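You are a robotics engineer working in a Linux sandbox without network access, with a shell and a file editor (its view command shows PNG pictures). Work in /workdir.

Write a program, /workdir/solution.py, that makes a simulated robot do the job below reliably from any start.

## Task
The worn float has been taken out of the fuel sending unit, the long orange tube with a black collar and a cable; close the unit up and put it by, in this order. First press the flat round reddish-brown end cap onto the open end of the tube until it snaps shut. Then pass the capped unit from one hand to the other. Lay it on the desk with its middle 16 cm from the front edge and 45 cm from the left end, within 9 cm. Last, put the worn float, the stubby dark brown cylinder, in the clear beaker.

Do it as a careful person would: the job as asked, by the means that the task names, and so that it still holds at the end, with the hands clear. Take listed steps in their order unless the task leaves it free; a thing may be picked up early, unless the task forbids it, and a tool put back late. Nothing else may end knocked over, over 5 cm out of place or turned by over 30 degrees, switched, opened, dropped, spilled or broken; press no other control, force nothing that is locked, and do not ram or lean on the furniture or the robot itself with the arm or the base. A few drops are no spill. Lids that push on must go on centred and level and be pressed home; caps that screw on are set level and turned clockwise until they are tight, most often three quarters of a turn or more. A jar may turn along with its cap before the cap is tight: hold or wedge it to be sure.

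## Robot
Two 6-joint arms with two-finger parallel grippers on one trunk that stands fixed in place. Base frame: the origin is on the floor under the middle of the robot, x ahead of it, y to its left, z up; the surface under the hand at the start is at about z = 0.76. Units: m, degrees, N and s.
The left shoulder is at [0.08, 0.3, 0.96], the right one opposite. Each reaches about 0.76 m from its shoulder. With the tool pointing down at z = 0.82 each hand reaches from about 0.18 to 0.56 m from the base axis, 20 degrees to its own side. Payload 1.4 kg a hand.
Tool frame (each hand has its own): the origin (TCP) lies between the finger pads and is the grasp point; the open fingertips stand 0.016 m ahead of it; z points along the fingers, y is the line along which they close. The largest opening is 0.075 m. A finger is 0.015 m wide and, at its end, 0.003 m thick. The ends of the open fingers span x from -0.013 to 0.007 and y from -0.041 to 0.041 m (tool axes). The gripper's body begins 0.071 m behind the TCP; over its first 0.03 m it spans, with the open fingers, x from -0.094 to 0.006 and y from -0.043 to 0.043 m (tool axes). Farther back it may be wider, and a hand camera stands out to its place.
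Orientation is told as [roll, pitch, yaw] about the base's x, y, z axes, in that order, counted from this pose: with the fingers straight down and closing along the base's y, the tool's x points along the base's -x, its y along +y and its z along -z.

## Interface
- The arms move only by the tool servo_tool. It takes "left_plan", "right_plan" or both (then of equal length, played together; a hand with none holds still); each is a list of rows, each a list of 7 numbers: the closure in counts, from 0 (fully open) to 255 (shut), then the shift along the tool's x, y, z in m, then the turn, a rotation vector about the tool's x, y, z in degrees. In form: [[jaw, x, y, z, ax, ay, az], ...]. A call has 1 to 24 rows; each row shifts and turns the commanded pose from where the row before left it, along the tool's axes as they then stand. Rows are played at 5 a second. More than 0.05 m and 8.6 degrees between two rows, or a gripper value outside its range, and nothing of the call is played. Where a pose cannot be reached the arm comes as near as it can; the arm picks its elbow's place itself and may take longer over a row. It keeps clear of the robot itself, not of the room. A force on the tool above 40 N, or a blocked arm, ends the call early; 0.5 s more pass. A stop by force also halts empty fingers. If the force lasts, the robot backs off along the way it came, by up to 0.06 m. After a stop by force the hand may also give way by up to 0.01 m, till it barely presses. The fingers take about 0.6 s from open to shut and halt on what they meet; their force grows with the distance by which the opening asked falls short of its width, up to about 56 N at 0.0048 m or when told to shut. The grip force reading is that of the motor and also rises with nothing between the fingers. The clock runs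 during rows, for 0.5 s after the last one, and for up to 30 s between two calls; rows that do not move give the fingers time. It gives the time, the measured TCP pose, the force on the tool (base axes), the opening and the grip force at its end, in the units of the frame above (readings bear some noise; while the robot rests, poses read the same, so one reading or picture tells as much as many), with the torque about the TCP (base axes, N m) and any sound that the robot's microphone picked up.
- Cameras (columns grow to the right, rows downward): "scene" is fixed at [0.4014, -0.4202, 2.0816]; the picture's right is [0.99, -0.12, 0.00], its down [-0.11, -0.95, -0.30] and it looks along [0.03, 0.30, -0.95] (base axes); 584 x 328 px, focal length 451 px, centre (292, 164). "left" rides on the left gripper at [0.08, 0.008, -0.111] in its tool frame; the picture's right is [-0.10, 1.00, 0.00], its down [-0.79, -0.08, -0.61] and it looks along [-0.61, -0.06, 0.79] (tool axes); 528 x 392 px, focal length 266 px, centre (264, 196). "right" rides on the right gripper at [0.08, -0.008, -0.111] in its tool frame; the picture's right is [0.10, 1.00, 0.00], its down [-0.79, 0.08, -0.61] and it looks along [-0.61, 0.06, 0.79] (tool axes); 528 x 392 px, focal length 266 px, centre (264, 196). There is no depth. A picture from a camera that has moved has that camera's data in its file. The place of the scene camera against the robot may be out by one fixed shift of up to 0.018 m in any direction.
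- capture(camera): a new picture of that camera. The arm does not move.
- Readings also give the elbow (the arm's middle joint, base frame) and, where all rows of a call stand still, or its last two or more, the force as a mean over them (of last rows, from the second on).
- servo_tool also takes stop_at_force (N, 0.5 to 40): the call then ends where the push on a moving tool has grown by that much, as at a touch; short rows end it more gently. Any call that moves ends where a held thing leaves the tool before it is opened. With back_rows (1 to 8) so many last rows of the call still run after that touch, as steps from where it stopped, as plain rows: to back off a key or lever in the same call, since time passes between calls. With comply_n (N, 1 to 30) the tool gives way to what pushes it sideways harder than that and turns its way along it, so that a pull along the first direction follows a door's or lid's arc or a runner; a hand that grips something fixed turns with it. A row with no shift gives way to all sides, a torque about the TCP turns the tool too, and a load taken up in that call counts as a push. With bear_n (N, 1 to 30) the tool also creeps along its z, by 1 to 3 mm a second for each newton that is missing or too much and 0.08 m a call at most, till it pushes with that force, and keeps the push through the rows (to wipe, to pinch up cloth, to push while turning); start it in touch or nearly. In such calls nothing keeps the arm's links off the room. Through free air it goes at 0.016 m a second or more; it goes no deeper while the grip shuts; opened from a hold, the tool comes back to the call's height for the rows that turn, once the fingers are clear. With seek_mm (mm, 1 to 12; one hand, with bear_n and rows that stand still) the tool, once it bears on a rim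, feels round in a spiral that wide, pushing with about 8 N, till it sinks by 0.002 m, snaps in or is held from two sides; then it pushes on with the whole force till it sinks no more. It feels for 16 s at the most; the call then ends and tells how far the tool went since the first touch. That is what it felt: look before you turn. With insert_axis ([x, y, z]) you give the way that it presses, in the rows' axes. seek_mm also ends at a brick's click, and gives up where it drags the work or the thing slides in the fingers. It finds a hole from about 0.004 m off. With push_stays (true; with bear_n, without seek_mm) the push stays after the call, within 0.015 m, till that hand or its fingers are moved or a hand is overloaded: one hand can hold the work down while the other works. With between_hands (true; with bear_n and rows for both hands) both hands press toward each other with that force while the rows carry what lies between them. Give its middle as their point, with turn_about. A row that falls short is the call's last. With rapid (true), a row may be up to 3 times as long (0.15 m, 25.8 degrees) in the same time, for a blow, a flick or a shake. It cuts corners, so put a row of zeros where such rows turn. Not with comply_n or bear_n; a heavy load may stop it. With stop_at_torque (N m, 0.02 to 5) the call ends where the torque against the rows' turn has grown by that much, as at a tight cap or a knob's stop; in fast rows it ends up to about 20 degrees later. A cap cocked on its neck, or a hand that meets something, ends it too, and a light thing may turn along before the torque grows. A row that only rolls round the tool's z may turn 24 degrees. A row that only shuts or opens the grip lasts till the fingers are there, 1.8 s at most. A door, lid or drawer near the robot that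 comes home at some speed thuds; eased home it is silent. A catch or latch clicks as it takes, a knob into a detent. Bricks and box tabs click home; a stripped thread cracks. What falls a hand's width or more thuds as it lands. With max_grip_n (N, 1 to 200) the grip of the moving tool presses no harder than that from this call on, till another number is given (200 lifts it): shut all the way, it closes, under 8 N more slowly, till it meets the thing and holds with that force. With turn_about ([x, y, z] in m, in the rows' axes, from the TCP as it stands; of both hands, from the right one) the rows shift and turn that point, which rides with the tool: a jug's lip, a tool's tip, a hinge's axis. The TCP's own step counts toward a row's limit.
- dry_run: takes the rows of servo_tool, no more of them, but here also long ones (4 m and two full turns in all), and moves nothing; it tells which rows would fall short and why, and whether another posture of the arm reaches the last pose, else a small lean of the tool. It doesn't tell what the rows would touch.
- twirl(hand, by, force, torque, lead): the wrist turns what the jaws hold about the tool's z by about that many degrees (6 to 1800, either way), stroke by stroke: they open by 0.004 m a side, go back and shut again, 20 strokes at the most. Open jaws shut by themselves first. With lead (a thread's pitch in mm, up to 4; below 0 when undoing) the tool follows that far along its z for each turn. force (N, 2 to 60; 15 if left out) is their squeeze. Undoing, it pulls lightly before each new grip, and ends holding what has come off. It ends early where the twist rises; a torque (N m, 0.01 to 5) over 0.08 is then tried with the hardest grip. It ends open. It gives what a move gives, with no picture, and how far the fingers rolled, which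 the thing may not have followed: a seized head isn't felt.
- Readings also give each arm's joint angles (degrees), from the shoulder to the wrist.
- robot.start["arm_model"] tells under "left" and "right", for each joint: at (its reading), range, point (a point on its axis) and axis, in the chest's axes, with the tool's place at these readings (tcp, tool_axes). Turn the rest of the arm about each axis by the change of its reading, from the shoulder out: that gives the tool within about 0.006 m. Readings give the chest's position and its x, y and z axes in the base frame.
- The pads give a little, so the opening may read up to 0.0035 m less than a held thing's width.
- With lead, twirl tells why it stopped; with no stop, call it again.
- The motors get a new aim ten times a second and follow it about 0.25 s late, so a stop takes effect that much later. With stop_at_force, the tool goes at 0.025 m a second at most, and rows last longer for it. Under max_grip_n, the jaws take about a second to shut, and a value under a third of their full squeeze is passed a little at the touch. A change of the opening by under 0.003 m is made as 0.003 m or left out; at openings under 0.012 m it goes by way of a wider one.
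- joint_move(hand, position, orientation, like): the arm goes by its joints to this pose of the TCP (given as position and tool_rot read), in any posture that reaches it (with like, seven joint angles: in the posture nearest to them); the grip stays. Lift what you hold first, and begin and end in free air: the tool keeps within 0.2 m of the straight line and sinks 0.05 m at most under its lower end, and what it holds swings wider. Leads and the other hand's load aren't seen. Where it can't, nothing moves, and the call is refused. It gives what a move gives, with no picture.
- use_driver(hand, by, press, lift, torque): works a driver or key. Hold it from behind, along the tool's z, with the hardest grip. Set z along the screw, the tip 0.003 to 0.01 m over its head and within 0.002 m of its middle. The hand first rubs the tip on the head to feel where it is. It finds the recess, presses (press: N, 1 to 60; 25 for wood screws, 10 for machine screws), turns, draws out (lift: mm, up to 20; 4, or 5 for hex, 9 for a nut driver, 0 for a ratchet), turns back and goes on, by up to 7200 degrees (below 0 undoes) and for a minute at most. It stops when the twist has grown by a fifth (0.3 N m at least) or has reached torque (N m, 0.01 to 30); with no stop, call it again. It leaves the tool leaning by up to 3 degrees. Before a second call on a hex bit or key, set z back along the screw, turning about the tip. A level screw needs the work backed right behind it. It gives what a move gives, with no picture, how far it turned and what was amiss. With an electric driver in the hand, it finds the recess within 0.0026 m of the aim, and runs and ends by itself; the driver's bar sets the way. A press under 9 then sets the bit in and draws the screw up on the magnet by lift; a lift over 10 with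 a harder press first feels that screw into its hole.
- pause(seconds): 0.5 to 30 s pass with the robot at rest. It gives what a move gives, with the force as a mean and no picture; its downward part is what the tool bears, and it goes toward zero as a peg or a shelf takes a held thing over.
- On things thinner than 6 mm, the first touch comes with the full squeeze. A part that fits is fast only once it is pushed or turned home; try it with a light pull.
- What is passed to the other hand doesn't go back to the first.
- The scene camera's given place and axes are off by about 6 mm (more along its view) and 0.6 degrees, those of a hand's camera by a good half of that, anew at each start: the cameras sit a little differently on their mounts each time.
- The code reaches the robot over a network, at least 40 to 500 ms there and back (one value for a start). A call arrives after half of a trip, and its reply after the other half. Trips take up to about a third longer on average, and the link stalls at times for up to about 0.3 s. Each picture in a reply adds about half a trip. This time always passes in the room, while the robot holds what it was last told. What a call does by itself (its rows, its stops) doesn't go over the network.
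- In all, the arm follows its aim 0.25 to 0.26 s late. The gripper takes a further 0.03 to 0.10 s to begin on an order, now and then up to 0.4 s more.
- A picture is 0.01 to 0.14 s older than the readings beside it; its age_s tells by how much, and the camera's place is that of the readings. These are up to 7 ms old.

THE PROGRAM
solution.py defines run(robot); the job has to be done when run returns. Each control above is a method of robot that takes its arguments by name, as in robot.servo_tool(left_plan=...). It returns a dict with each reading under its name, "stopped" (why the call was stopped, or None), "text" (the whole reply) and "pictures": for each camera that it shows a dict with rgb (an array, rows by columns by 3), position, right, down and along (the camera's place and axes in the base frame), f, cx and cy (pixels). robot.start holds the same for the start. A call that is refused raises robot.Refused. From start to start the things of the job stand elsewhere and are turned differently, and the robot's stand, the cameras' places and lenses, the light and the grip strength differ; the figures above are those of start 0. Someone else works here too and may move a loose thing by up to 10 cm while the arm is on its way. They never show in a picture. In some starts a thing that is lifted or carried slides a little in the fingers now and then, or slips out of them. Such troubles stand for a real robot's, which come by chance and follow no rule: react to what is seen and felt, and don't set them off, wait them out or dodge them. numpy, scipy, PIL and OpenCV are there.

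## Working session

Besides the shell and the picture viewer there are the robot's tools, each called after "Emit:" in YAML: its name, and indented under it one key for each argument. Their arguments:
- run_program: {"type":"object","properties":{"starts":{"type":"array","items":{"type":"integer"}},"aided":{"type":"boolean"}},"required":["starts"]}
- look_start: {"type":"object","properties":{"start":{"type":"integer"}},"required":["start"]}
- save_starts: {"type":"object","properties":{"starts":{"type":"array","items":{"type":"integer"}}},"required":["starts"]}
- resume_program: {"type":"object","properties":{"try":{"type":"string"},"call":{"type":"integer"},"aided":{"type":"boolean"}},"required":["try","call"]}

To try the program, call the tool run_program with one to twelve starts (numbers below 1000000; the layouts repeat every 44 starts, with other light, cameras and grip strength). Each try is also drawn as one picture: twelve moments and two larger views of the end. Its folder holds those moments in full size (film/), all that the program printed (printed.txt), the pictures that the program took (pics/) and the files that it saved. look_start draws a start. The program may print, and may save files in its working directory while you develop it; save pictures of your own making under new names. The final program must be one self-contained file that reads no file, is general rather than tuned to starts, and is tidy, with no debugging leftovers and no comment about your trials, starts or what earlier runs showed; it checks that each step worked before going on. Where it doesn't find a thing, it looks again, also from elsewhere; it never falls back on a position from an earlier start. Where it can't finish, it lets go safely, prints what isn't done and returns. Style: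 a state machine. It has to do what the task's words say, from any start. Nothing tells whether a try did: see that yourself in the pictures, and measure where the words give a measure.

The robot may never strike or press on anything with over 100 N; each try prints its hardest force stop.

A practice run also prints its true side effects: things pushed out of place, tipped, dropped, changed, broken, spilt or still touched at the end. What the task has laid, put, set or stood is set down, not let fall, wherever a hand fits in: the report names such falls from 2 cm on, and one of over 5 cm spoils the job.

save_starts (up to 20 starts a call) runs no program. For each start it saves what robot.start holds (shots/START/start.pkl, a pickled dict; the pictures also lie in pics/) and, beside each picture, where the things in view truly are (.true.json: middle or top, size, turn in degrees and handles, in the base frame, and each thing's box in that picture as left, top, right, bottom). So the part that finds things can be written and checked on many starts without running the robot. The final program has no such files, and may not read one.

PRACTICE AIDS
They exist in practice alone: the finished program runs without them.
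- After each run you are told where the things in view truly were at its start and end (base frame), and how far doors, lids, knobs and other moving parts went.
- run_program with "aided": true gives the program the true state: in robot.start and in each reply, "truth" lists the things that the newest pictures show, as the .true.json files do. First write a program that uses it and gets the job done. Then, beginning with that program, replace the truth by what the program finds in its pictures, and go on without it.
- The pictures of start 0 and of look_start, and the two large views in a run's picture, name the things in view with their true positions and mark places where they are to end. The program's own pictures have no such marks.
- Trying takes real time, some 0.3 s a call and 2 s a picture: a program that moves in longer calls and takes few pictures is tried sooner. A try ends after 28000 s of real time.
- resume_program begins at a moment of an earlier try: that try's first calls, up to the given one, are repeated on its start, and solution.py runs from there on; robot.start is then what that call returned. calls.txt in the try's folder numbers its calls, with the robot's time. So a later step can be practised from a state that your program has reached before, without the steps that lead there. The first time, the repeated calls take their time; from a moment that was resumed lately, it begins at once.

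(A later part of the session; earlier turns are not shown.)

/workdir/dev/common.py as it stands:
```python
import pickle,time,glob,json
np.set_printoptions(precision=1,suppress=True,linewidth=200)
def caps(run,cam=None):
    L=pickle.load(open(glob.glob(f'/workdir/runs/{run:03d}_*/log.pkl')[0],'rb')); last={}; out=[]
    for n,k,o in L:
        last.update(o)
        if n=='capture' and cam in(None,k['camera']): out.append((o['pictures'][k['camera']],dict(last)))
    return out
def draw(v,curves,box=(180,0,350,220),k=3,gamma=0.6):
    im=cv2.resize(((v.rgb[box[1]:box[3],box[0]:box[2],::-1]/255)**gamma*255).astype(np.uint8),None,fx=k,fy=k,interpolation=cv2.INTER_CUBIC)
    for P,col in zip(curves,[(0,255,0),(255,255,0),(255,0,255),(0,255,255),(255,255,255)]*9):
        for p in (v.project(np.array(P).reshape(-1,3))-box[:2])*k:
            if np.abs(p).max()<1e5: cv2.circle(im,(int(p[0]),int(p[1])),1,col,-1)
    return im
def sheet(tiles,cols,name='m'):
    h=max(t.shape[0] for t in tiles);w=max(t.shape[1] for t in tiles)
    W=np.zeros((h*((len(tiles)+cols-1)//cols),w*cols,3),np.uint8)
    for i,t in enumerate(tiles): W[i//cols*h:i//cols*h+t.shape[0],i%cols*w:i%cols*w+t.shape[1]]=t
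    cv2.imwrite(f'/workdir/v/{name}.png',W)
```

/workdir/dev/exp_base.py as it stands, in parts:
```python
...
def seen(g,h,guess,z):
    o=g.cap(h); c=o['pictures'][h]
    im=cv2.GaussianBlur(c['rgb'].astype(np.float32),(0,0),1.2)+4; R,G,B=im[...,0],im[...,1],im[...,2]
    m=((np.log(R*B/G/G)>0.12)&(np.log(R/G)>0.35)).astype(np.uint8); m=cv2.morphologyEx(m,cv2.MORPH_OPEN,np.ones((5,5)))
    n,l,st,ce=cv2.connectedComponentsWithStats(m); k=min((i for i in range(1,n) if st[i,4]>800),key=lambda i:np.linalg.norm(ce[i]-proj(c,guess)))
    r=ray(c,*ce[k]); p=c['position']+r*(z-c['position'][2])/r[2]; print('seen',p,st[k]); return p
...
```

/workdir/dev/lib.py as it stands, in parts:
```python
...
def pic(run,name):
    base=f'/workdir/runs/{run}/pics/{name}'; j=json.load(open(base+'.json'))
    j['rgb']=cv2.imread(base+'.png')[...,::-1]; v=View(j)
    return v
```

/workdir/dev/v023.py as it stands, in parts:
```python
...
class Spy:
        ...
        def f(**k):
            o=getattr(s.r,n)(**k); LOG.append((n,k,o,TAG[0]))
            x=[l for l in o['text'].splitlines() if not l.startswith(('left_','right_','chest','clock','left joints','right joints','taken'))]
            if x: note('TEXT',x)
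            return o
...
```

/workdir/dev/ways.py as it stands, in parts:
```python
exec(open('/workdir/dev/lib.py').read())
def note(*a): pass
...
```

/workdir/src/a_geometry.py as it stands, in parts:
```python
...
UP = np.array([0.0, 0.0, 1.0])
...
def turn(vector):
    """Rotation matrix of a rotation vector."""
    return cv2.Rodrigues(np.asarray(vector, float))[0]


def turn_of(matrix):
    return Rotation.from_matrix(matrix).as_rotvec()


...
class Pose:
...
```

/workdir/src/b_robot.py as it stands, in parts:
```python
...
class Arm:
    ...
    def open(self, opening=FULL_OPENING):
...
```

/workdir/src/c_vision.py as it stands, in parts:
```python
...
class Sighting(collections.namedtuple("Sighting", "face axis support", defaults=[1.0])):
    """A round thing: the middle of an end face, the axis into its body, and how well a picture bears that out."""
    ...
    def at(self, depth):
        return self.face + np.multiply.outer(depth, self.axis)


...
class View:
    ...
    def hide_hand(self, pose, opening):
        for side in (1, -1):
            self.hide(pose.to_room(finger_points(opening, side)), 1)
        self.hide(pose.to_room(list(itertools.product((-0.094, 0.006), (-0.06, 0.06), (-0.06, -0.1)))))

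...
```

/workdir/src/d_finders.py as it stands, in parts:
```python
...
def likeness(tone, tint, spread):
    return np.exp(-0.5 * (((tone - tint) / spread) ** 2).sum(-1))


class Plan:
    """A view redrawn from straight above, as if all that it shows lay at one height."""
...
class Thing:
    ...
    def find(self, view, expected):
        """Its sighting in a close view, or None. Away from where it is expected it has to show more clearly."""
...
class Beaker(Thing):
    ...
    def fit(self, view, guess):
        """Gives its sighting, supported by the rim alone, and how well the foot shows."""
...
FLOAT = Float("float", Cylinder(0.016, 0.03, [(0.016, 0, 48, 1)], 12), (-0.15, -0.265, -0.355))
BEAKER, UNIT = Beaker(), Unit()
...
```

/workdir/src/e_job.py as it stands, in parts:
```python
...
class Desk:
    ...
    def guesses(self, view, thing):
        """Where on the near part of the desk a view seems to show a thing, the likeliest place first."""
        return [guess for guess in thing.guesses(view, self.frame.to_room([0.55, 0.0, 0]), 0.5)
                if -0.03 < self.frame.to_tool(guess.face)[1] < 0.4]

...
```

View /workdir/v/n.png

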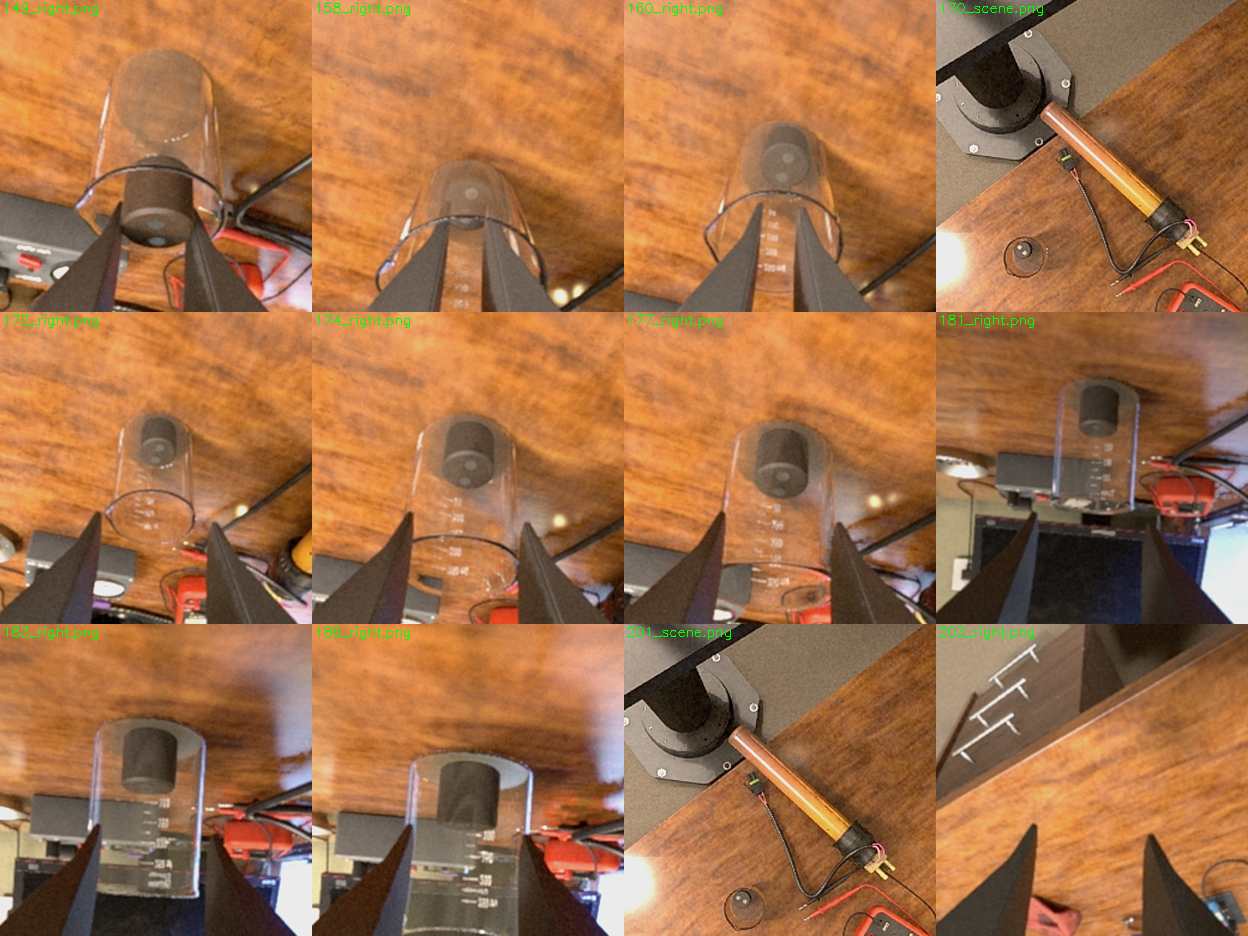

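```bash
cd /workdir && cat >> dev/lib.py <<'EOF'
def hpic(run,name,opening):
    v=pic(run,name); s=1 if 'left' in name else -1
    A=turn(turn_of(np.column_stack([[-.1*s,1,0],[-.79,-.08*s,-.61],[-.61,-.06*s,.79]])))
    R=v.axes@A.T; v.pose=Pose(v.origin-R@[.08,.008*s,-.111],R); v.hide_hand(v.pose,opening); return v
EOF
cat > /tmp/a.py <<'EOF'
exec(open('/workdir/dev/lib.py').read())
r='065_start318'; b=Sighting(np.array([.587,-.1,.854]),-UP)
def grey(view,seen):
    middle=seen.at(BEAKER.foot_depth-FLOAT.radius); plan=Plan(view,middle,middle[2],BEAKER.foot_radius)
    g=cv2.blur(likeness(plan.tone,(-0.25,-0.33,-0.4),(0.4,0.07,0.13))*plan.seen,(11,11)); ins=np.linalg.norm(plan.points-middle,axis=-1)<.022
    t=cv2.blur(plan.tone,(9,9)); return g[ins].max(), t[ins][t[ins][:,1].argmin()]
for n,o in (('140',.032),('142',.032),('149',.032)):
    b=BEAKER.find(hpic(r,n+'_right',o),b) or b; print(n,b)
for n,o in (('158',.016),('160',.016),('172',.052),('174',.052),('177',.052),('181',.052),('183',.052),('186',.052)):
    v=hpic(r,n+'_right',o); f,foot=BEAKER.fit(v,b); fl=FLOAT.find(v,Sighting(b.at(.06),-UP))
    print(n,'beaker',f.face,round(f.support,2),round(foot,2),'grey',*grey(v,b),round(grey(v,f)[0],2),'float',fl and (fl.face,round(fl.support,2)),v.wood)
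v=pic(r,'170_scene'); print([(g.face,round(g.support,2)) for g in FLOAT.guesses(v,np.array([.5,0,.76]),.5)])
EOF
python3 /tmp/a.py
```

```text
140 Sighting(face=array([ 0.591, -0.095,  0.859]), axis=array([ 0.018,  0.007, -1.   ]), support=np.float64(0.6763627091006792))
142 Sighting(face=array([ 0.591, -0.097,  0.86 ]), axis=array([ 0.025,  0.007, -1.   ]), support=np.float64(0.7036975663351164))
149 Sighting(face=array([ 0.592, -0.096,  0.856]), axis=array([-0.033, -0.019, -0.999]), support=np.float64(0.7527974461952278))
158 beaker [ 0.591 -0.106  0.854] 0.05 0.15 grey 0.02827781822197234 [-0.387 -0.371 -0.469] 0.14 float None [4.159 0.52  0.608]
160 beaker [ 0.588 -0.094  0.851] 0.09 0.15 grey 0.04477002761216815 [-0.422 -0.345 -0.444] 0.03 float (array([ 0.596, -0.107,  0.795]), np.float64(0.73)) [4.255 0.516 0.609]
172 beaker [ 0.598 -0.089  0.833] 0.22 0.19 grey 0.06070221854208806 [-0.03  -0.164 -0.341] 0.13 float (array([ 0.522, -0.117,  0.793]), np.float64(0.94)) [4.189 0.525 0.625]
174 beaker [ 0.615 -0.089  0.853] 0.26 0.2 grey 0.08222776417733581 [ 0.009 -0.152 -0.281] 0.07 float (array([ 0.523, -0.118,  0.792]), np.float64(0.85)) [4.158 0.529 0.628]
177 beaker [ 0.593 -0.088  0.862] 0.41 0.11 grey 0.3861870862564106 [-0.227 -0.253 -0.367] 0.25 float (array([ 0.547, -0.107,  0.792]), np.float64(0.78)) [4.054 0.534 0.648]
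181 beaker [ 0.594 -0.097  0.852] 0.37 0.1 grey 0.8510293822597503 [-0.19  -0.35  -0.404] 0.85 float (array([ 0.561, -0.098,  0.794]), np.float64(0.86)) [4.202 0.504 0.546]
183 beaker [ 0.625 -0.093  0.864] 0.27 0.17 grey 0.803966555573125 [-0.108 -0.349 -0.363] 0.71 float (array([ 0.558, -0.103,  0.797]), np.float64(0.77)) [4.12  0.495 0.527]
186 beaker [ 0.596 -0.095  0.86 ] 0.24 0.08 grey 0.46681785645474233 [-0.59  -0.333 -0.287] 0.58 float (array([ 0.562, -0.102,  0.799]), np.float64(0.69)) [4.117 0.498 0.52 ]
[(array([ 0.501, -0.13 ,  0.79 ]), np.float64(0.95)), (array([0.738, 0.09 , 0.79 ]), np.float64(0.9)), (array([0.406, 0.026, 0.79 ]), np.float64(0.84)), (array([ 0.531, -0.126,  0.79 ]), np.float64(0.81))]
```

```bash
cd /workdir && wc -l src/* && cat src/e_job.py
```

```text
  133 src/a_geometry.py
  260 src/b_robot.py
  243 src/c_vision.py
  281 src/d_finders.py
  621 src/e_job.py
   20 src/x_collect.py
   19 src/x_probe.py
   21 src/x_slip.py
   19 src/x_test.py
   12 src/x_window.py
   37 src/y_debug.py
 1666 total
# ---------------------------------------------------------------- the desk

TIPS = np.array([-0.002, 0.0, FINGERTIP_Z])
TUBE_SEAT = np.array([0.0, 0.0, -0.005])
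LENS = np.array([0.08, 0.0, -0.111])
TRAVEL_Z = 0.93


def cheapest(options, possible, what):
    """The first of the (cost, option) pairs, by cost, that is possible."""
    for _, option in sorted(options, key=lambda pair: pair[0]):
        if possible(option):
            return option
    raise OutOfReach(f"no pose is within reach {what}")


def from_above(arm, anchor):
    """Ways to bring a point of the hand onto a thing's top, or astride the float if that lies on its side.
    Each way is a cost and a function from the thing's sighting to the hand's pose."""
    def way(swing, lean):
        def pose(seen):
            if seen.axis[2] > -0.5:
                return Pose.placing(anchor, seen.at(FLOAT.shape.length / 2) + 0.004 * UP, tool_axes(seen.axis, lean))
            return Pose.placing(anchor, seen.face, tool_axes(heading(arm.outward(seen.face) + swing), lean))
        return pose
    return [(abs(swing) / 90 + abs(lean - 21) / 12, way(swing, lean))
            for swing in range(-90, 91, 15) for lean in (0, 10, 21, 30, 40, 50)]


def astride(arm):
    """Ways to grip the unit where it balances."""
    def way(lean, roll):
        return lambda seen: Pose.placing(TUBE_SEAT, seen.at(BALANCE), tool_axes(-seen.axis, lean, roll * arm.sign))
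    return [(abs(lean - 12) / 5 + abs(roll - 6) / 10, way(lean, roll))
            for lean in (0, 6, 12, 17, 22, 26) for roll in (-10, 0, 6, 12, 25, 35, 45)]


def holding_unit(held, depth, point, forward, roll):
    """The pose of a hand that brings the tube, `depth` from its collar, to a point, the collar lying `forward`."""
    return Pose.placing(held.at(depth), point, tool_axes(forward, -np.degrees(np.arcsin(held.axis[2])), roll))


def taking_over(tube, depth):
    """The pose in which the right hand grips the tube from the side."""
    return Pose.placing(TUBE_SEAT, tube.at(depth), tool_axes(-tube.axis, 22, -67))


def capping(held, mouth, gap):
    """The pose of a hand that holds the cap square before the tube's mouth."""
    axes = tool_axes(heading(azimuth_of(mouth.axis)), 78)
    return Pose.placing(held.at(CAP.shape.length), mouth.at(-gap), turn_between(axes @ held.axis, mouth.axis) @ axes)


def peeking(held, mouth, gap):
    """The same pose, raised by as much as the camera needs to see the mouth past the cap."""
    lens = LENS - held.at(CAP.shape.length)
    shown = gap * (np.linalg.norm(across(lens, held.axis)) - CAP.radius) / -(lens @ held.axis)
    return capping(held, mouth, gap).shifted(max(0.031 - shown, 0) * unit(across(UP, mouth.axis)))


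def travel(arm, goal, height=TRAVEL_Z, pace=1.0):
    """Up, across and down."""
    def raised(pose):
        return pose.shifted(UP * max(height - pose.position[2], 0))
    arm.move(raised(arm.aim), raised(goal), goal, pace=pace)


def aside(arm, swing, reach, height, lean):
    """A pose that is swung by so many degrees to the arm's own side."""
    way = heading(swing * arm.sign)
    return Pose(arm.shoulder + reach * way + height * UP, tool_axes(way, lean))


class Desk:
    """What is known of the desk and of the things on it, and how the arms get to them."""

    def __init__(self, rig):
        self.rig = rig
        self.frame = None
        self.places = {}
        self.misses = collections.Counter()

    @property
    def goal(self):
        return self.frame.to_room([GOAL_FROM_LEFT, GOAL_FROM_FRONT, 0])

    def park(self, *arms):
        """Swing arms out of the scene camera's view of the desk."""
        ways = {}
        for arm in arms:
            reach = across(arm.aim.position - arm.shoulder, UP)
            unfold = UP * max(0.95 - arm.aim.position[2], 0) + unit(reach) * max(0.27 - np.linalg.norm(reach), 0)
            ways[arm] = arm.aim.shifted(unfold), aside(arm, 55, 0.28, 0.96, 0)
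            if np.linalg.norm(reach) < 0.2:
                arm.swing_to(ways[arm][0])
        self.rig.move(ways)

    def wide_views(self, arm):
        """Views of the desk: the scene camera's, then the hand's on a far sweep and on a near one."""
        self.park(arm)
        yield self.rig.look()
        for swings, reach, lean in (((30, 5, -20, -45), 0.33, 15), ((-40, -10, 20, 50), 0.28, 3)):
            for swing in swings:
                arm.move(aside(arm, swing, reach, 1.02, lean), rest=1)
                yield arm.look()

    def find_corner(self):
        """Set the desk's frame: its origin is the front left corner, x runs along the front edge and y inward."""
        front = None
        for view in self.wide_views(self.rig.left):
            plan = Plan(view, view.origin + 0.3 * view.axes[:, 2], DESK_Z, min(view.origin[2] - DESK_Z, 1.1), 0.004)
            front = front or find_edge(plan, np.arange(-70, 70, 0.5))
            if front:
                inward, offset = front
                depth, along = plan.points @ inward - offset, np.cross(inward, UP)
                end = find_edge(plan, azimuth_of(along) + np.arange(-8, 8.1, 0.5), (depth > 0) & (depth < 0.7))
                if end:
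                    corner = np.linalg.solve([inward, end[0], UP], [offset, end[1], DESK_Z])
                    self.frame = Pose(corner, np.column_stack([along, inward, UP]))
                    return
        raise Setback("the desk's front left corner is not to be seen")

    def guesses(self, view, thing):
        """Where on the near part of the desk a view seems to show a thing, the likeliest place first."""
        return [guess for guess in thing.guesses(view, self.frame.to_room([0.55, 0.0, 0]), 0.5)
                if -0.03 < self.frame.to_tool(guess.face)[1] < 0.4]

    def scan(self, *things):
        """Note where the scene camera shows these things, near where they were last. Gives those that it shows."""
        view, shown = self.rig.look(), {}
        for thing in things:
            for guess in self.guesses(view, thing):
                taken = any(np.linalg.norm(guess.face - other.face) < 0.035 for other in shown.values())
                if not taken and np.linalg.norm(guess.face - self.places.get(thing, guess).face) < 0.14:
                    shown.setdefault(thing, guess)
        [note('scan', thing.name, guess) for thing, guess in shown.items()]  #D
        self.places.update(shown)
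        return shown

    def tightness(self, points, margin, *ignored):
        """By how much points come nearer than a margin to the things on the desk."""
        worst = 0.0
        for thing, seen in self.places.items():
            tops, radius = thing.posts(seen)
            for top in tops if thing not in ignored else ():
                gaps = np.maximum(np.linalg.norm((points - top)[:, :2], axis=1) - radius, points[:, 2] - top[2])
                worst = max(worst, margin - gaps.min())
        return worst

    def hints(self, arm, thing):
        if thing in self.places:
            yield self.places[thing]
        for view in self.wide_views(arm):
            yield from self.guesses(view, thing)[:2]

    def best_way(self, arm, thing, ways, gap):
        """The cheapest way to a thing that is within reach and keeps the hand and its sight clear of the others."""
        seen, body, options = self.places[thing], hand_points(arm.opening), []
        if thing is FLOAT and self.tightness(seen.face[None], 0, FLOAT, UNIT) > 0:
            raise OutOfReach("the fingers do not fit between the float and the beaker")
        for cost, way in ways:
            swept = np.vstack([way(seen).backed_off(step).to_room(body) for step in np.linspace(0, gap, 8)])
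            sight = way(seen).to_room(np.linspace(LENS, TIPS, 12))
            hindrance = (150 * self.tightness(swept, 0.02, thing)) ** 2 + 60 * self.tightness(sight, 0.015, thing)
            options.append((cost + hindrance, way))
        return cheapest(options, lambda way: arm.reaches(way(seen), way(seen).backed_off(gap)), "of the " + thing.name)

    def look_at(self, arm, thing):
        """Look at a thing from the hand. Gives how far it is from where it was thought to be, or None if unseen."""
        found = thing.find(arm.masked(arm.look()), self.places[thing])
        note('close', thing.name, found, found and (found.face - self.places[thing].face) * 1e3)  #D
        if found is None:
            return None
        before, self.places[thing] = self.places[thing], found
        return np.linalg.norm(found.face - before.face) if found.axis @ before.axis > 0.9 else np.inf

    def follow(self, arm, thing, ways, gaps):
        """Go toward a thing along the fingers, looking anew at each gap. Begin again if it has moved, and from
        another side if it is lost from sight."""
        for _ in range(5):
            way = self.best_way(arm, thing, ways, gaps[0])
            travel(arm, way(self.places[thing]).backed_off(gaps[0]))
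            for gap in gaps:
                if gap != gaps[0]:
                    arm.settle(way(self.places[thing]).backed_off(gap), 0.004, 2)
                moved = self.look_at(arm, thing)
                if moved is None and gap == gaps[0]:
                    return None
                if moved is None:
                    ways = [(cost + (np.linalg.norm(arm.aim.step_to(other(self.places[thing]))[1]) < 25), other)
                            for cost, other in ways]
                if moved is None or moved > 0.01 + 0.2 * gap:
                    arm.move(arm.aim.backed_off(gaps[0] - gap))
                    break
            else:
                return way
        return None

    def close_in(self, arm, thing, ways, gaps):
        """Bring a hand close to a thing, searching for it if need be. Gives the way that was taken."""
        for self.places[thing] in self.hints(arm, thing):
            with contextlib.suppress(OutOfReach):
                way = self.follow(arm, thing, ways, gaps)
                if way:
                    return way
        self.places.pop(thing, None)
        self.misses[arm, thing] += 1
        raise Setback(f"the {thing.name} is nowhere within the {arm.side} hand's reach")


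# ---------------------------------------------------------------- the job

MOST_SETBACKS = 7
# How far above the mouth the cap is aimed, for each try at pressing it on.
CAP_LIFTS = (0.001, 0.0025, 0.0, 0.004, 0.001, -0.002)
STEPS = {"cap": "press the cap onto the tube", "pass": "pass the unit to the other hand",
         "lay": "lay the unit at its place", "float": "put the float in the beaker"}


class Job:
    """The state machine: each state does one step, checks it, and gives the next state."""

    def __init__(self, robot):
        self.rig = Rig(robot)
        self.left, self.right = self.rig.left, self.rig.right
        self.desk = Desk(self.rig)
        self.done = set()
        self.mouth = None
        self.cap_lifts = itertools.cycle(CAP_LIFTS)
        self.resting = {}

    # -------- helpers

    def see_load(self, arm, shift, lean, least_support):
        """Look how a thing lies in the hand, as it may have slid or swivelled between the pads. Gives the view."""
        arm.check_load()
        view, pads = arm.look(), -arm.held.face @ arm.held.axis
        found = arm.load.shape.fit(view, arm.held.in_room(arm.pose), shift, shift, lean, pivot=max(pads, 0))
        note(arm.load.name, 'in', arm.side, arm.opening, found.in_tool(arm.pose), 'was', arm.held)  #D
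        if found.support > least_support:
            arm.held = found.in_tool(arm.pose)
        return view

    def pick_up(self, arm, thing, *squeezes):
        arm.grip(thing, self.desk.places[thing], *squeezes)
        self.resting[arm] = arm.pose
        arm.weight = thing.weight
        arm.move(arm.aim.shifted(0.028 * UP), pace=0.4)
        arm.check_load()
        if arm.force[2] < -18:
            self.rig.ease({arm: 0})
            arm.open(arm.opening + 0.014)
            raise Setback(f"the {thing.name} is stuck fast and would have to be forced", self.give_up)
        del self.desk.places[thing]

    def set_down(self, arm):
        """Lower what a hand holds until the desk bears it, let go and draw back."""
        thing = arm.load
        arm.settle(self.resting[arm].shifted(0.015 * UP), 0.004, 2, pace=0.4)
        slack = arm.pose.position[2] - arm.aim.position[2]
        for _ in range(12):
            arm.move(arm.aim.shifted(-0.006 * UP), pace=0.2)
            note('lower', (arm.pose.position - self.resting[arm].position) * 1e3, arm.pose.position[2] - arm.aim.position[2] - slack, self.rig.reading[arm.side + '_contact_force'])  #D
            if arm.pose.position[2] - arm.aim.position[2] - slack > 0.009 + 0.002 * arm.weight:
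                break
        self.rig.ease({arm: 0})
        self.desk.places[thing] = arm.held.in_room(arm.pose)
        arm.open(arm.opening + 0.014)
        arm.move(arm.aim.backed_off(0.14), pace=0.6)

    def put_back(self, arm):
        """Set a hand's load down where it came from, and clear the way."""
        if arm.holds(arm.load):
            arm.weight = arm.load.weight
            travel(arm, self.resting[arm].shifted(0.05 * UP), pace=0.6)
            self.set_down(arm)
            self.desk.park(arm)

    def float_arms(self):
        """Both arms, the better one for the float first: it has missed less, has the float, or is nearer."""
        spots = [self.desk.places[thing].face for thing in (FLOAT, BEAKER) if thing in self.desk.places]
        return sorted((self.right, self.left), key=lambda arm: (
            self.desk.misses[arm, FLOAT] + self.desk.misses[arm, BEAKER], arm.load is not FLOAT,
            max((np.linalg.norm(spot - arm.shoulder) for spot in spots), default=0)))

    def see_mouth(self, gap, tries, doubt, lean):
        """Look at the cap and at the mouth beyond it, stepping aside if need be. Gives how far the mouth was off."""
        arm, leftward = self.right, np.cross(UP, self.mouth.axis)
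        for way in (0 * UP, UP, -UP, -leftward, leftward):
            arm.settle(peeking(arm.held, self.mouth, gap).shifted((0.011 + gap / 5) * way), 0.001 + gap / 20, tries)
            view = arm.masked(self.see_load(arm, 0.002, 2, 0.7))
            found = MOUTH.centred_on_hole(view, MOUTH.fit(view, self.mouth, doubt, doubt, lean))
            mouth_note(self, found)  #D
            if found.support > 0.75:
                before, self.mouth = self.mouth, found
                return np.linalg.norm(found.face - before.face)
        raise Setback("the tube's mouth is not to be seen")

    def unit_is_at_goal(self):
        return np.linalg.norm((self.desk.places[UNIT].at(MIDDLE) - self.desk.goal)[:2]) < GOAL_RADIUS - 0.015

    # -------- states

    def survey(self):
< truncated lines 318-349 >
...recover(self):
        """Find out what each hand still holds, and draw the hands back, the empty ones first and all the way."""
        if self.right.load is CAP and "snap" in self.rig.heard:
            return self.check_cap
        if self.left.holds(UNIT) and self.right.load is UNIT:
            self.right.open()
        for arm in sorted((self.right, self.left), key=lambda arm: arm.holds(arm.load)):
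            arm.push = np.zeros(3)
            arm.move(arm.pose, rest=2)
            if arm.jaw == 255 and not arm.holds(arm.load):
                arm.open(arm.opening + 0.008)
            arm.move(arm.aim.backed_off(0.05 if arm.load else 0.1), pace=0.4)
            if not arm.load:
                self.desk.park(arm)
        if self.right.load is UNIT:
            self.done.add("pass")
        return self.choose_step

    def take_cap(self):
        arm = self.right
        self.put_back(self.left)
        arm.open(0.064)
        way = self.desk.close_in(arm, CAP, from_above(arm, TIPS), (0.14, 0.06, 0.018))
        arm.settle(way(self.desk.places[CAP]), 0.0015)
        arm.move(arm.aim.shifted(-0.012 * UP), pace=0.15)
        self.pick_up(arm, CAP, 20, 200)
        arm.move(arm.aim.backed_off(0.1))
        self.see_load(arm, 0.003, 4, 0.6)
        travel(arm, aside(arm, 10, 0.38, TRAVEL_Z, 21))
        self.desk.scan(UNIT, FLOAT, BEAKER)
        return self.choose_step

    def take_unit(self):
        arm = self.right if "pass" in self.done else self.left
        arm.open()
        way = self.desk.close_in(arm, UNIT, astride(arm), (0.15, 0.07, 0.03))
        arm.settle(way(self.desk.places[UNIT]), 0.002, 3, pace=0.3)
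        self.pick_up(arm, UNIT, 20, 200)
        arm.move(arm.aim.shifted(0.09 * UP), pace=0.5)
        self.see_load(arm, 0.003, 3, 0.4)
        return self.choose_step

    def brace_unit(self):
        """Tilt the unit, mouth up, and rest its other end on the desk, so that it stands firm against the push."""
        left, right, options = self.left, self.right, []
        for x, y, swing in itertools.product(np.arange(-0.12, 0.07, 0.03), np.arange(-0.06, 0.16, 0.03), (0, 12, 24)):
            mouth = Sighting(np.array([0.38 + x, 0.075 + y, DESK_Z + 0.216]), heading(60 + swing, -33))
            pose = holding_unit(left.held, BALANCE, mouth.at(TUBE_LENGTH - BALANCE), heading(60 + swing, -41), 10)
            foot = self.desk.frame.to_tool(mouth.at(UNIT_LENGTH))
            if 0.05 < foot[0] < BARE_WIDTH and 0.05 < foot[1] < BARE_DEPTH:
                tightness = self.desk.tightness(mouth.at(np.linspace(0, UNIT_LENGTH, 12)), 0.07)
                options.append((np.hypot(x, y) + swing / 400 + 3 * tightness, (pose, mouth)))
        braced, self.mouth = cheapest(options, lambda option: left.reaches(option[0]) and right.reaches(
            *(capping(right.held, option[1], gap) for gap in (-0.02, 0.07))), "for pressing the cap on")
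        note('brace', self.mouth)  #D
        left.weight = UNIT.weight
        left.move(braced.shifted(0.05 * UP), pace=0.6)
        self.rig.bear({left: (0, 0)}, 2)
        left.settle(braced, 0.004, 2, pace=0.3)
        left.check_load()
        staged = capping(right.held, self.mouth, 0.07)
        travel(right, staged.shifted(0.1 * heading(azimuth_of(self.mouth.axis) - 110)), staged.position[2])
        return self.line_up_cap

    def line_up_cap(self):
        """Bring the cap before the mouth, judging both in the same pictures."""
        self.see_mouth(gap=0.07, tries=2, doubt=0.018, lean=5.5)
        for _ in range(4):
            if self.see_mouth(gap=0.03, tries=5, doubt=0.006, lean=3) < 0.005:
                return self.centre_cap
        raise Setback("the tube's mouth does not keep still")

    def centre_cap(self):
        """Lead the cap into the mouth, trimming its place on the way until the picture shows it centred."""
        arm, axis, lift = self.right, self.mouth.axis, next(self.cap_lifts) * UP
        leftward = unit(np.cross(UP, axis))
        arm.settle(capping(arm.held, self.mouth, 0.014).shifted(lift))
        for gap, looks in ((0.005, 6), (0.002, 3)):
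            arm.settle(capping(arm.held, self.mouth, gap).shifted(lift), 0.0012)
            for _ in range(looks):
                found = TUBE_END.tracked(arm.masked(arm.look()), self.mouth)
                mouth_note(self, found)  #D
                if found.support > 0.6:
                    self.mouth = Sighting(found.face, axis)
                goal = capping(arm.held, self.mouth, gap).position + lift
                miss = across(goal - arm.pose.position, axis)
                if abs(miss @ leftward) < 0.0007 and np.linalg.norm(miss) < 0.0016:
                    break
                arm.trim(goal, axis)
        return self.press_cap

    def press_cap(self):
        """Press with both hands against each other, harder and harder, until the snap is heard."""
        left, right = self.left, self.right
        start = right.pose.position
        note('trimmed', 0.004, np.zeros(3))  #D
        for force in range(3, 34, 3):
            push = force * self.mouth.axis
            self.rig.bear({left: (-push, 0), right: (push + 0.06 * force * UP, 0)}, 3)
            force == 6 and right.look()  #D
            note('push', force, left.pose.position * 1e3, right.pose.position * 1e3, self.rig.heard)  #D
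            skidded = np.linalg.norm(across(right.pose.position - start, self.mouth.axis)) > 0.012
            if skidded or "snap" in self.rig.heard:
                break
        right.look()  #D
        self.rig.ease({left: 0, right: 0})
        if "snap" not in self.rig.heard:
            right.move(right.aim.shifted(-0.04 * self.mouth.axis), pace=0.3)
            raise Setback("the cap did not snap shut", self.line_up_cap)
        return self.check_cap

    def check_cap(self):
        """Let the cap go, and see that the tube's mouth no longer shows."""
        arm = self.right
        cap = arm.held.in_room(arm.pose)
        self.done.add("cap")
        self.rig.heard = ""
        arm.open()
        arm.move(arm.aim.shifted(-0.06 * self.mouth.axis), pace=0.5)
        view = arm.look()
        capped, bare = CAP.shape.fit(view, cap, 0.008, 0.008, 5), MOUTH.fit(view, self.mouth, 0.008, 0.008, 5)
        note('capped', capped, bare)  #D
        arm.move(arm.aim.shifted(0.12 * heading(azimuth_of(self.mouth.axis) - 130)))
        if bare.support > max(capped.support + 0.1, 0.8):
            self.done.remove("cap")
            raise Setback("the cap did not stay on the tube")
        return self.choose_step

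    def offer_unit(self):
        """Hold the unit level before the right hand, with the left hand rolled out of its way."""
        left, right, options = self.left, self.right, []
        self.see_load(left, 0.003, 4, 0.4)
        for x, y, swing in itertools.product(np.arange(-0.12, 0.05, 0.04), np.arange(0, 0.25, 0.04), (0, -15, 15, 30)):
            forward, seat = heading(10 + swing), np.array([0.46 + x, 0.07 + y, 0.96])
            tube = Sighting(seat + BALANCE * forward, -forward)
            trespass = max(self.desk.frame.to_tool(tube.face)[0] - GOAL_FROM_LEFT, 0)
            options.append((np.hypot(x, y) + abs(swing) / 300 + 3 * trespass,
                            (holding_unit(left.held, BALANCE, seat, forward, 45), taking_over(tube, BALANCE + 0.05))))
        giving, taking = cheapest(options, lambda poses: left.reaches(poses[0]) and right.reaches(
            poses[1].backed_off(-0.02), poses[1].backed_off(0.1)), "for passing the unit")
        note('pass', giving.position, taking.position)  #D
        right.open()
        travel(right, taking.backed_off(0.17))
        self.rig.bear({left: (0, UNIT.weight)}, 2)
        left.move(left.aim.shifted(0.05 * UP), giving, pace=0.6)
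        return self.take_over

    def take_over(self):
        """Grip the tube beside the left hand. A grip that is narrower than the left one's has caught only its edge."""
        left, right = self.left, self.right
        self.see_load(left, 0.003, 4, 0.4)
        tube, width = left.held.in_room(left.pose), left.opening
        depth = (left.pose.position - tube.face) @ tube.axis + 0.05
        for gap, doubt, lean in ((0.09, 0.016, 4), (0.045, 0.004, 1.5)):
            right.settle(taking_over(tube, depth).backed_off(gap), 0.004, 2)
            found = UNIT.shape.fit(right.look(), tube, doubt, doubt, lean, pivot=depth)
            note('unit by right', gap, found, (found.face - tube.face) * 1e3)  #D
            if found.support < 0.35 or np.linalg.norm(across(found.at(depth) - tube.face, tube.axis)) > 3.5 * doubt:
                raise Setback("the right hand does not see the unit")
            tube = found
        right.settle(taking_over(tube, depth), 0.002, 3, pace=0.5)
        right.grip(UNIT, tube, 20, 200)
        note('openings', width, left.opening, right.opening)  #D
        if right.opening < width - 0.001:
            raise Setback("the right hand has no sure hold of the unit")
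        self.resting[right] = right.pose.shifted((UNIT.level - tube.face[2]) * UP)
        return self.give_over

    def give_over(self):
        left, right = self.left, self.right
        self.rig.ease({left: 0, right: UNIT.weight})
        left.open()
        left.move(left.aim.backed_off(0.1), pace=0.5)
        right.check_load()
        self.done.add("pass")
        self.desk.park(left)
        return self.choose_step

    def lay_unit(self):
        """Lay it aslant, with the collar on the bare left part of the desk, and a little left of the goal: let go,
        it may roll to the right onto its heavy side."""
        arm, frame, options = self.right, self.desk.frame, []
        body, along = hand_points(0.058), np.linspace(-0.5, 0.5, 12)[:, None] * UNIT_LENGTH
        for x, y, swing, roll in itertools.product((-0.043, -0.033, -0.015, 0.01, 0.04), (-0.02, 0, 0.02),
                                                   range(-60, 51, 5), (-12, -25, -35, -45)):
            middle = frame.to_room([GOAL_FROM_LEFT + x, GOAL_FROM_FRONT + y, 0.031])
            forward = heading(azimuth_of(frame.axes[:, 1]) + swing, -3)
            hand = holding_unit(arm.held, MIDDLE, middle, forward, roll).to_room(body)
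            tube_and_cable = middle + along * forward + 0.03 * frame.axes[:, 0]
            tightness = self.desk.tightness(hand, 0.03) + self.desk.tightness(tube_and_cable, 0.08) / 2
            trespass = max(frame.to_tool(tube_and_cable[-1])[0] - BARE_WIDTH, 0)
            cost = np.hypot(x + 0.033, y) + abs(swing - 20) / 800 + abs(roll + 25) / 600
            options.append((cost + 4 * tightness + 1.5 * trespass, (middle, forward, roll)))
        lying = cheapest(options, lambda lying: arm.reaches(holding_unit(arm.held, MIDDLE, *lying)),
                         "for laying the unit down")
        note('lay', frame.to_tool(lying[0]), azimuth_of(lying[1]), lying[2])  #D
        self.resting[arm] = holding_unit(arm.held, MIDDLE, *lying)
        arm.move(self.resting[arm].shifted(0.13 * UP), self.resting[arm].shifted(0.05 * UP), pace=0.6)
        self.see_load(arm, 0.002, 3, 0.6)
        self.resting[arm] = holding_unit(arm.held, MIDDLE, *lying)
        self.set_down(arm)
        return self.check_unit

    def check_unit(self):
        """See that the unit lies at its place; if the scene camera leaves doubt, look from the hand."""
        self.done.discard("lay")
        self.desk.park(self.right, self.left)
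        if UNIT not in self.desk.scan(UNIT, FLOAT, BEAKER) or not self.unit_is_at_goal():
            self.desk.close_in(self.right, UNIT, astride(self.right), (0.15,))
            if not self.unit_is_at_goal():
                raise Setback("the unit does not lie at its place", self.take_unit)
            self.desk.park(self.right)
        note('laid', (self.desk.places[UNIT].at(MIDDLE) - self.desk.goal) * 1e3)  #D
        self.done.add("lay")
        return self.choose_step

    def take_float(self):
        arm, other = self.float_arms()
        self.put_back(other)
        arm.open(0.052)
        way = self.desk.close_in(arm, FLOAT, from_above(arm, TIPS + [0.003, 0, 0]), (0.14, 0.06, 0.018))
        arm.settle(way(self.desk.places[FLOAT]).shifted(-0.009 * UP), 0.0015, 5)
        self.pick_up(arm, FLOAT, 30)
        arm.move(arm.aim.backed_off(0.1))
        self.see_load(arm, 0.002, 4, 0.6)
        return self.choose_step

    def put_float(self):
        """Lower the float into the beaker until the fingertips are inside its rim."""
        arm = self.float_arms()[0]
        way = self.desk.close_in(arm, BEAKER, from_above(arm, TIPS), (0.11, 0.05))
        over = way(self.desk.places[BEAKER])
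        arm.settle(over.shifted(0.035 * UP), 0.003, 2)
        for height in (0.005, 0.04):
            arm.settle(over.shifted(height * UP), 0.002, 3, pace=0.4)
            moved = self.desk.look_at(arm, BEAKER)
            if moved is not None:
                break
        if moved is None or moved > 0.015:
            raise Setback("the beaker is not under the float")
        over = way(self.desk.places[BEAKER])
        arm.settle(over.shifted(0.002 * UP), 0.002, 3, pace=0.4)
        arm.settle(over.shifted(-0.009 * UP), 0.002, 2, pace=0.2)
        return self.release_float

    def release_float(self):
        """Let it go, then narrow the fingers before drawing back: spread, they may wedge in the beaker and lift it."""
        arm = self.float_arms()[0]
        for slack in (0.005, 0.009):
            arm.open(2 * FLOAT.radius + slack)
            arm.open(FLOAT.radius)
            if arm.opening < 1.5 * FLOAT.radius:
                break
        arm.move(arm.aim.shifted(0.03 * UP), pace=0.3)
        for step in (0.03, 0.05):
            arm.move(arm.aim.backed_off(step))
            if BEAKER.shows_float(arm.look(), self.desk.places[BEAKER]):
                self.done.add("float")
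                return self.check_unit
        raise Setback("the float is not to be seen in the beaker")

    def give_up(self):
        """Put down whatever is held and clear the hands."""
        for arm in sorted((self.right, self.left), key=lambda arm: arm.load is not None):
            with contextlib.suppress(Setback):
                self.put_back(arm)
            with contextlib.suppress(Setback):
                arm.open(arm.opening + 0.008)
                self.desk.park(arm)


def run(robot):
    job = Job(robot)
    state, setbacks = job.survey, collections.Counter()
    while state:
        TAG[0] = state.__name__; state == job.choose_step or note('STATE', state.__name__)  #D
        try:
            state = state()
        except Setback as setback:
            print(f"{state.__name__}: {setback.reason}")
            note('SETBACK', setback.reason)  #D
            setbacks[state] += 1
            state = job.give_up if setbacks[state] > MOST_SETBACKS else setback.next_state or job.recover
    for step, words in STEPS.items():
        if step not in job.done:
            print("Not done:", words)
```

```bash
cd /workdir && cat runs/065_start318/printed.txt | tail -20; sed -n 135,200p runs/065_start318/calls.txt | cut -c1-260; ls runs/065_start318/film runs/065_start318/pics | tail -80
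```

```text
release_float: the float is not to be seen in the beaker
take_float: the right hand does not hold what it should
take_float: the float is nowhere within the right hand's reach
take_float: the float is nowhere within the left hand's reach
take_float: the float is nowhere within the right hand's reach
take_float: the float is nowhere within the left hand's reach
take_float: the float is nowhere within the right hand's reach
take_float: the float is nowhere within the left hand's reach
take_float: the float is nowhere within the right hand's reach
Not done: put the float in the beaker
135 181.6 s capture
136 183.0 s servo_tool
137 186.3 s servo_tool
138 189.9 s servo_tool
139 191.2 s servo_tool
140 193.4 s servo_tool
141 194.8 s servo_tool
142 196.3 s servo_tool
143 197.3 s servo_tool
144 197.4 s capture
145 201.4 s servo_tool
146 201.5 s capture
147 203.0 s servo_tool
148 203.2 s capture
149 204.4 s servo_tool
150 205.3 s servo_tool
151 205.4 s capture
152 211.1 s servo_tool
153 213.4 s servo_tool
154 213.6 s capture
155 215.1 s servo_tool
156 215.2 s capture
157 223.8 s servo_tool
158 223.9 s capture
159 232.3 s servo_tool
160 233.1 s servo_tool
161 235.9 s servo_tool
162 237.2 s servo_tool
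163 238.2 s servo_tool
164 240.4 s servo_tool
165 244.5 s servo_tool
166 245.7 s servo_tool
167 247.9 s servo_tool
168 249.4 s servo_tool
169 250.4 s servo_tool
170 251.4 s servo_tool
171 251.5 s capture
172 254.1 s servo_tool
173 254.2 s capture
174 256.3 s servo_tool
175 256.4 s capture
176 260.4 s servo_tool
177 260.5 s capture
178 269.5 s servo_tool
179 269.6 s capture
180 271.8 s servo_tool
181 271.9 s capture
182 273.4 s servo_tool
183 273.5 s capture
184 275.6 s servo_tool
185 275.8 s capture
186 277.9 s servo_tool
187 278.0 s capture
188 280.2 s servo_tool
189 280.3 s capture
190 281.8 s servo_tool
191 284.0 s servo_tool
192 285.9 s servo_tool
193 287.1 s servo_tool
194 289.3 s servo_tool
195 290.8 s servo_tool
196 291.8 s servo_tool
197 292.8 s servo_tool
198 292.9 s capture
199 295.6 s servo_tool
200 295.7 s capture
308_left.json
308_left.png
310_left.json
310_left.png
312_left.json
312_left.png
314_left.json
314_left.png
317_left.json
317_left.png
320_left.json
320_left.png
322_left.json
322_left.png
331_scene.json
331_scene.png
333_right.json
333_right.png
335_right.json
335_right.png
337_right.json
337_right.png
339_right.json
339_right.png
341_right.json
341_right.png
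343_right.json
343_right.png
345_right.json
345_right.png
348_right.json
348_right.png
350_right.json
350_right.png
352_right.json
352_right.png
361_scene.json
361_scene.png
363_left.json
363_left.png
365_left.json
365_left.png
367_left.json
367_left.png
369_left.json
369_left.png
371_left.json
371_left.png
373_left.json
373_left.png
375_left.json
375_left.png
377_left.json
377_left.png
381_left.json
381_left.png
383_left.json
383_left.png
392_scene.json
392_scene.png
394_right.json
394_right.png
396_right.json
396_right.png
398_right.json
398_right.png
400_right.json
400_right.png
402_right.json
402_right.png
404_right.json
404_right.png
406_right.json
406_right.png
408_right.json
408_right.png
410_right.json
410_right.png
413_right.json
413_right.png
```

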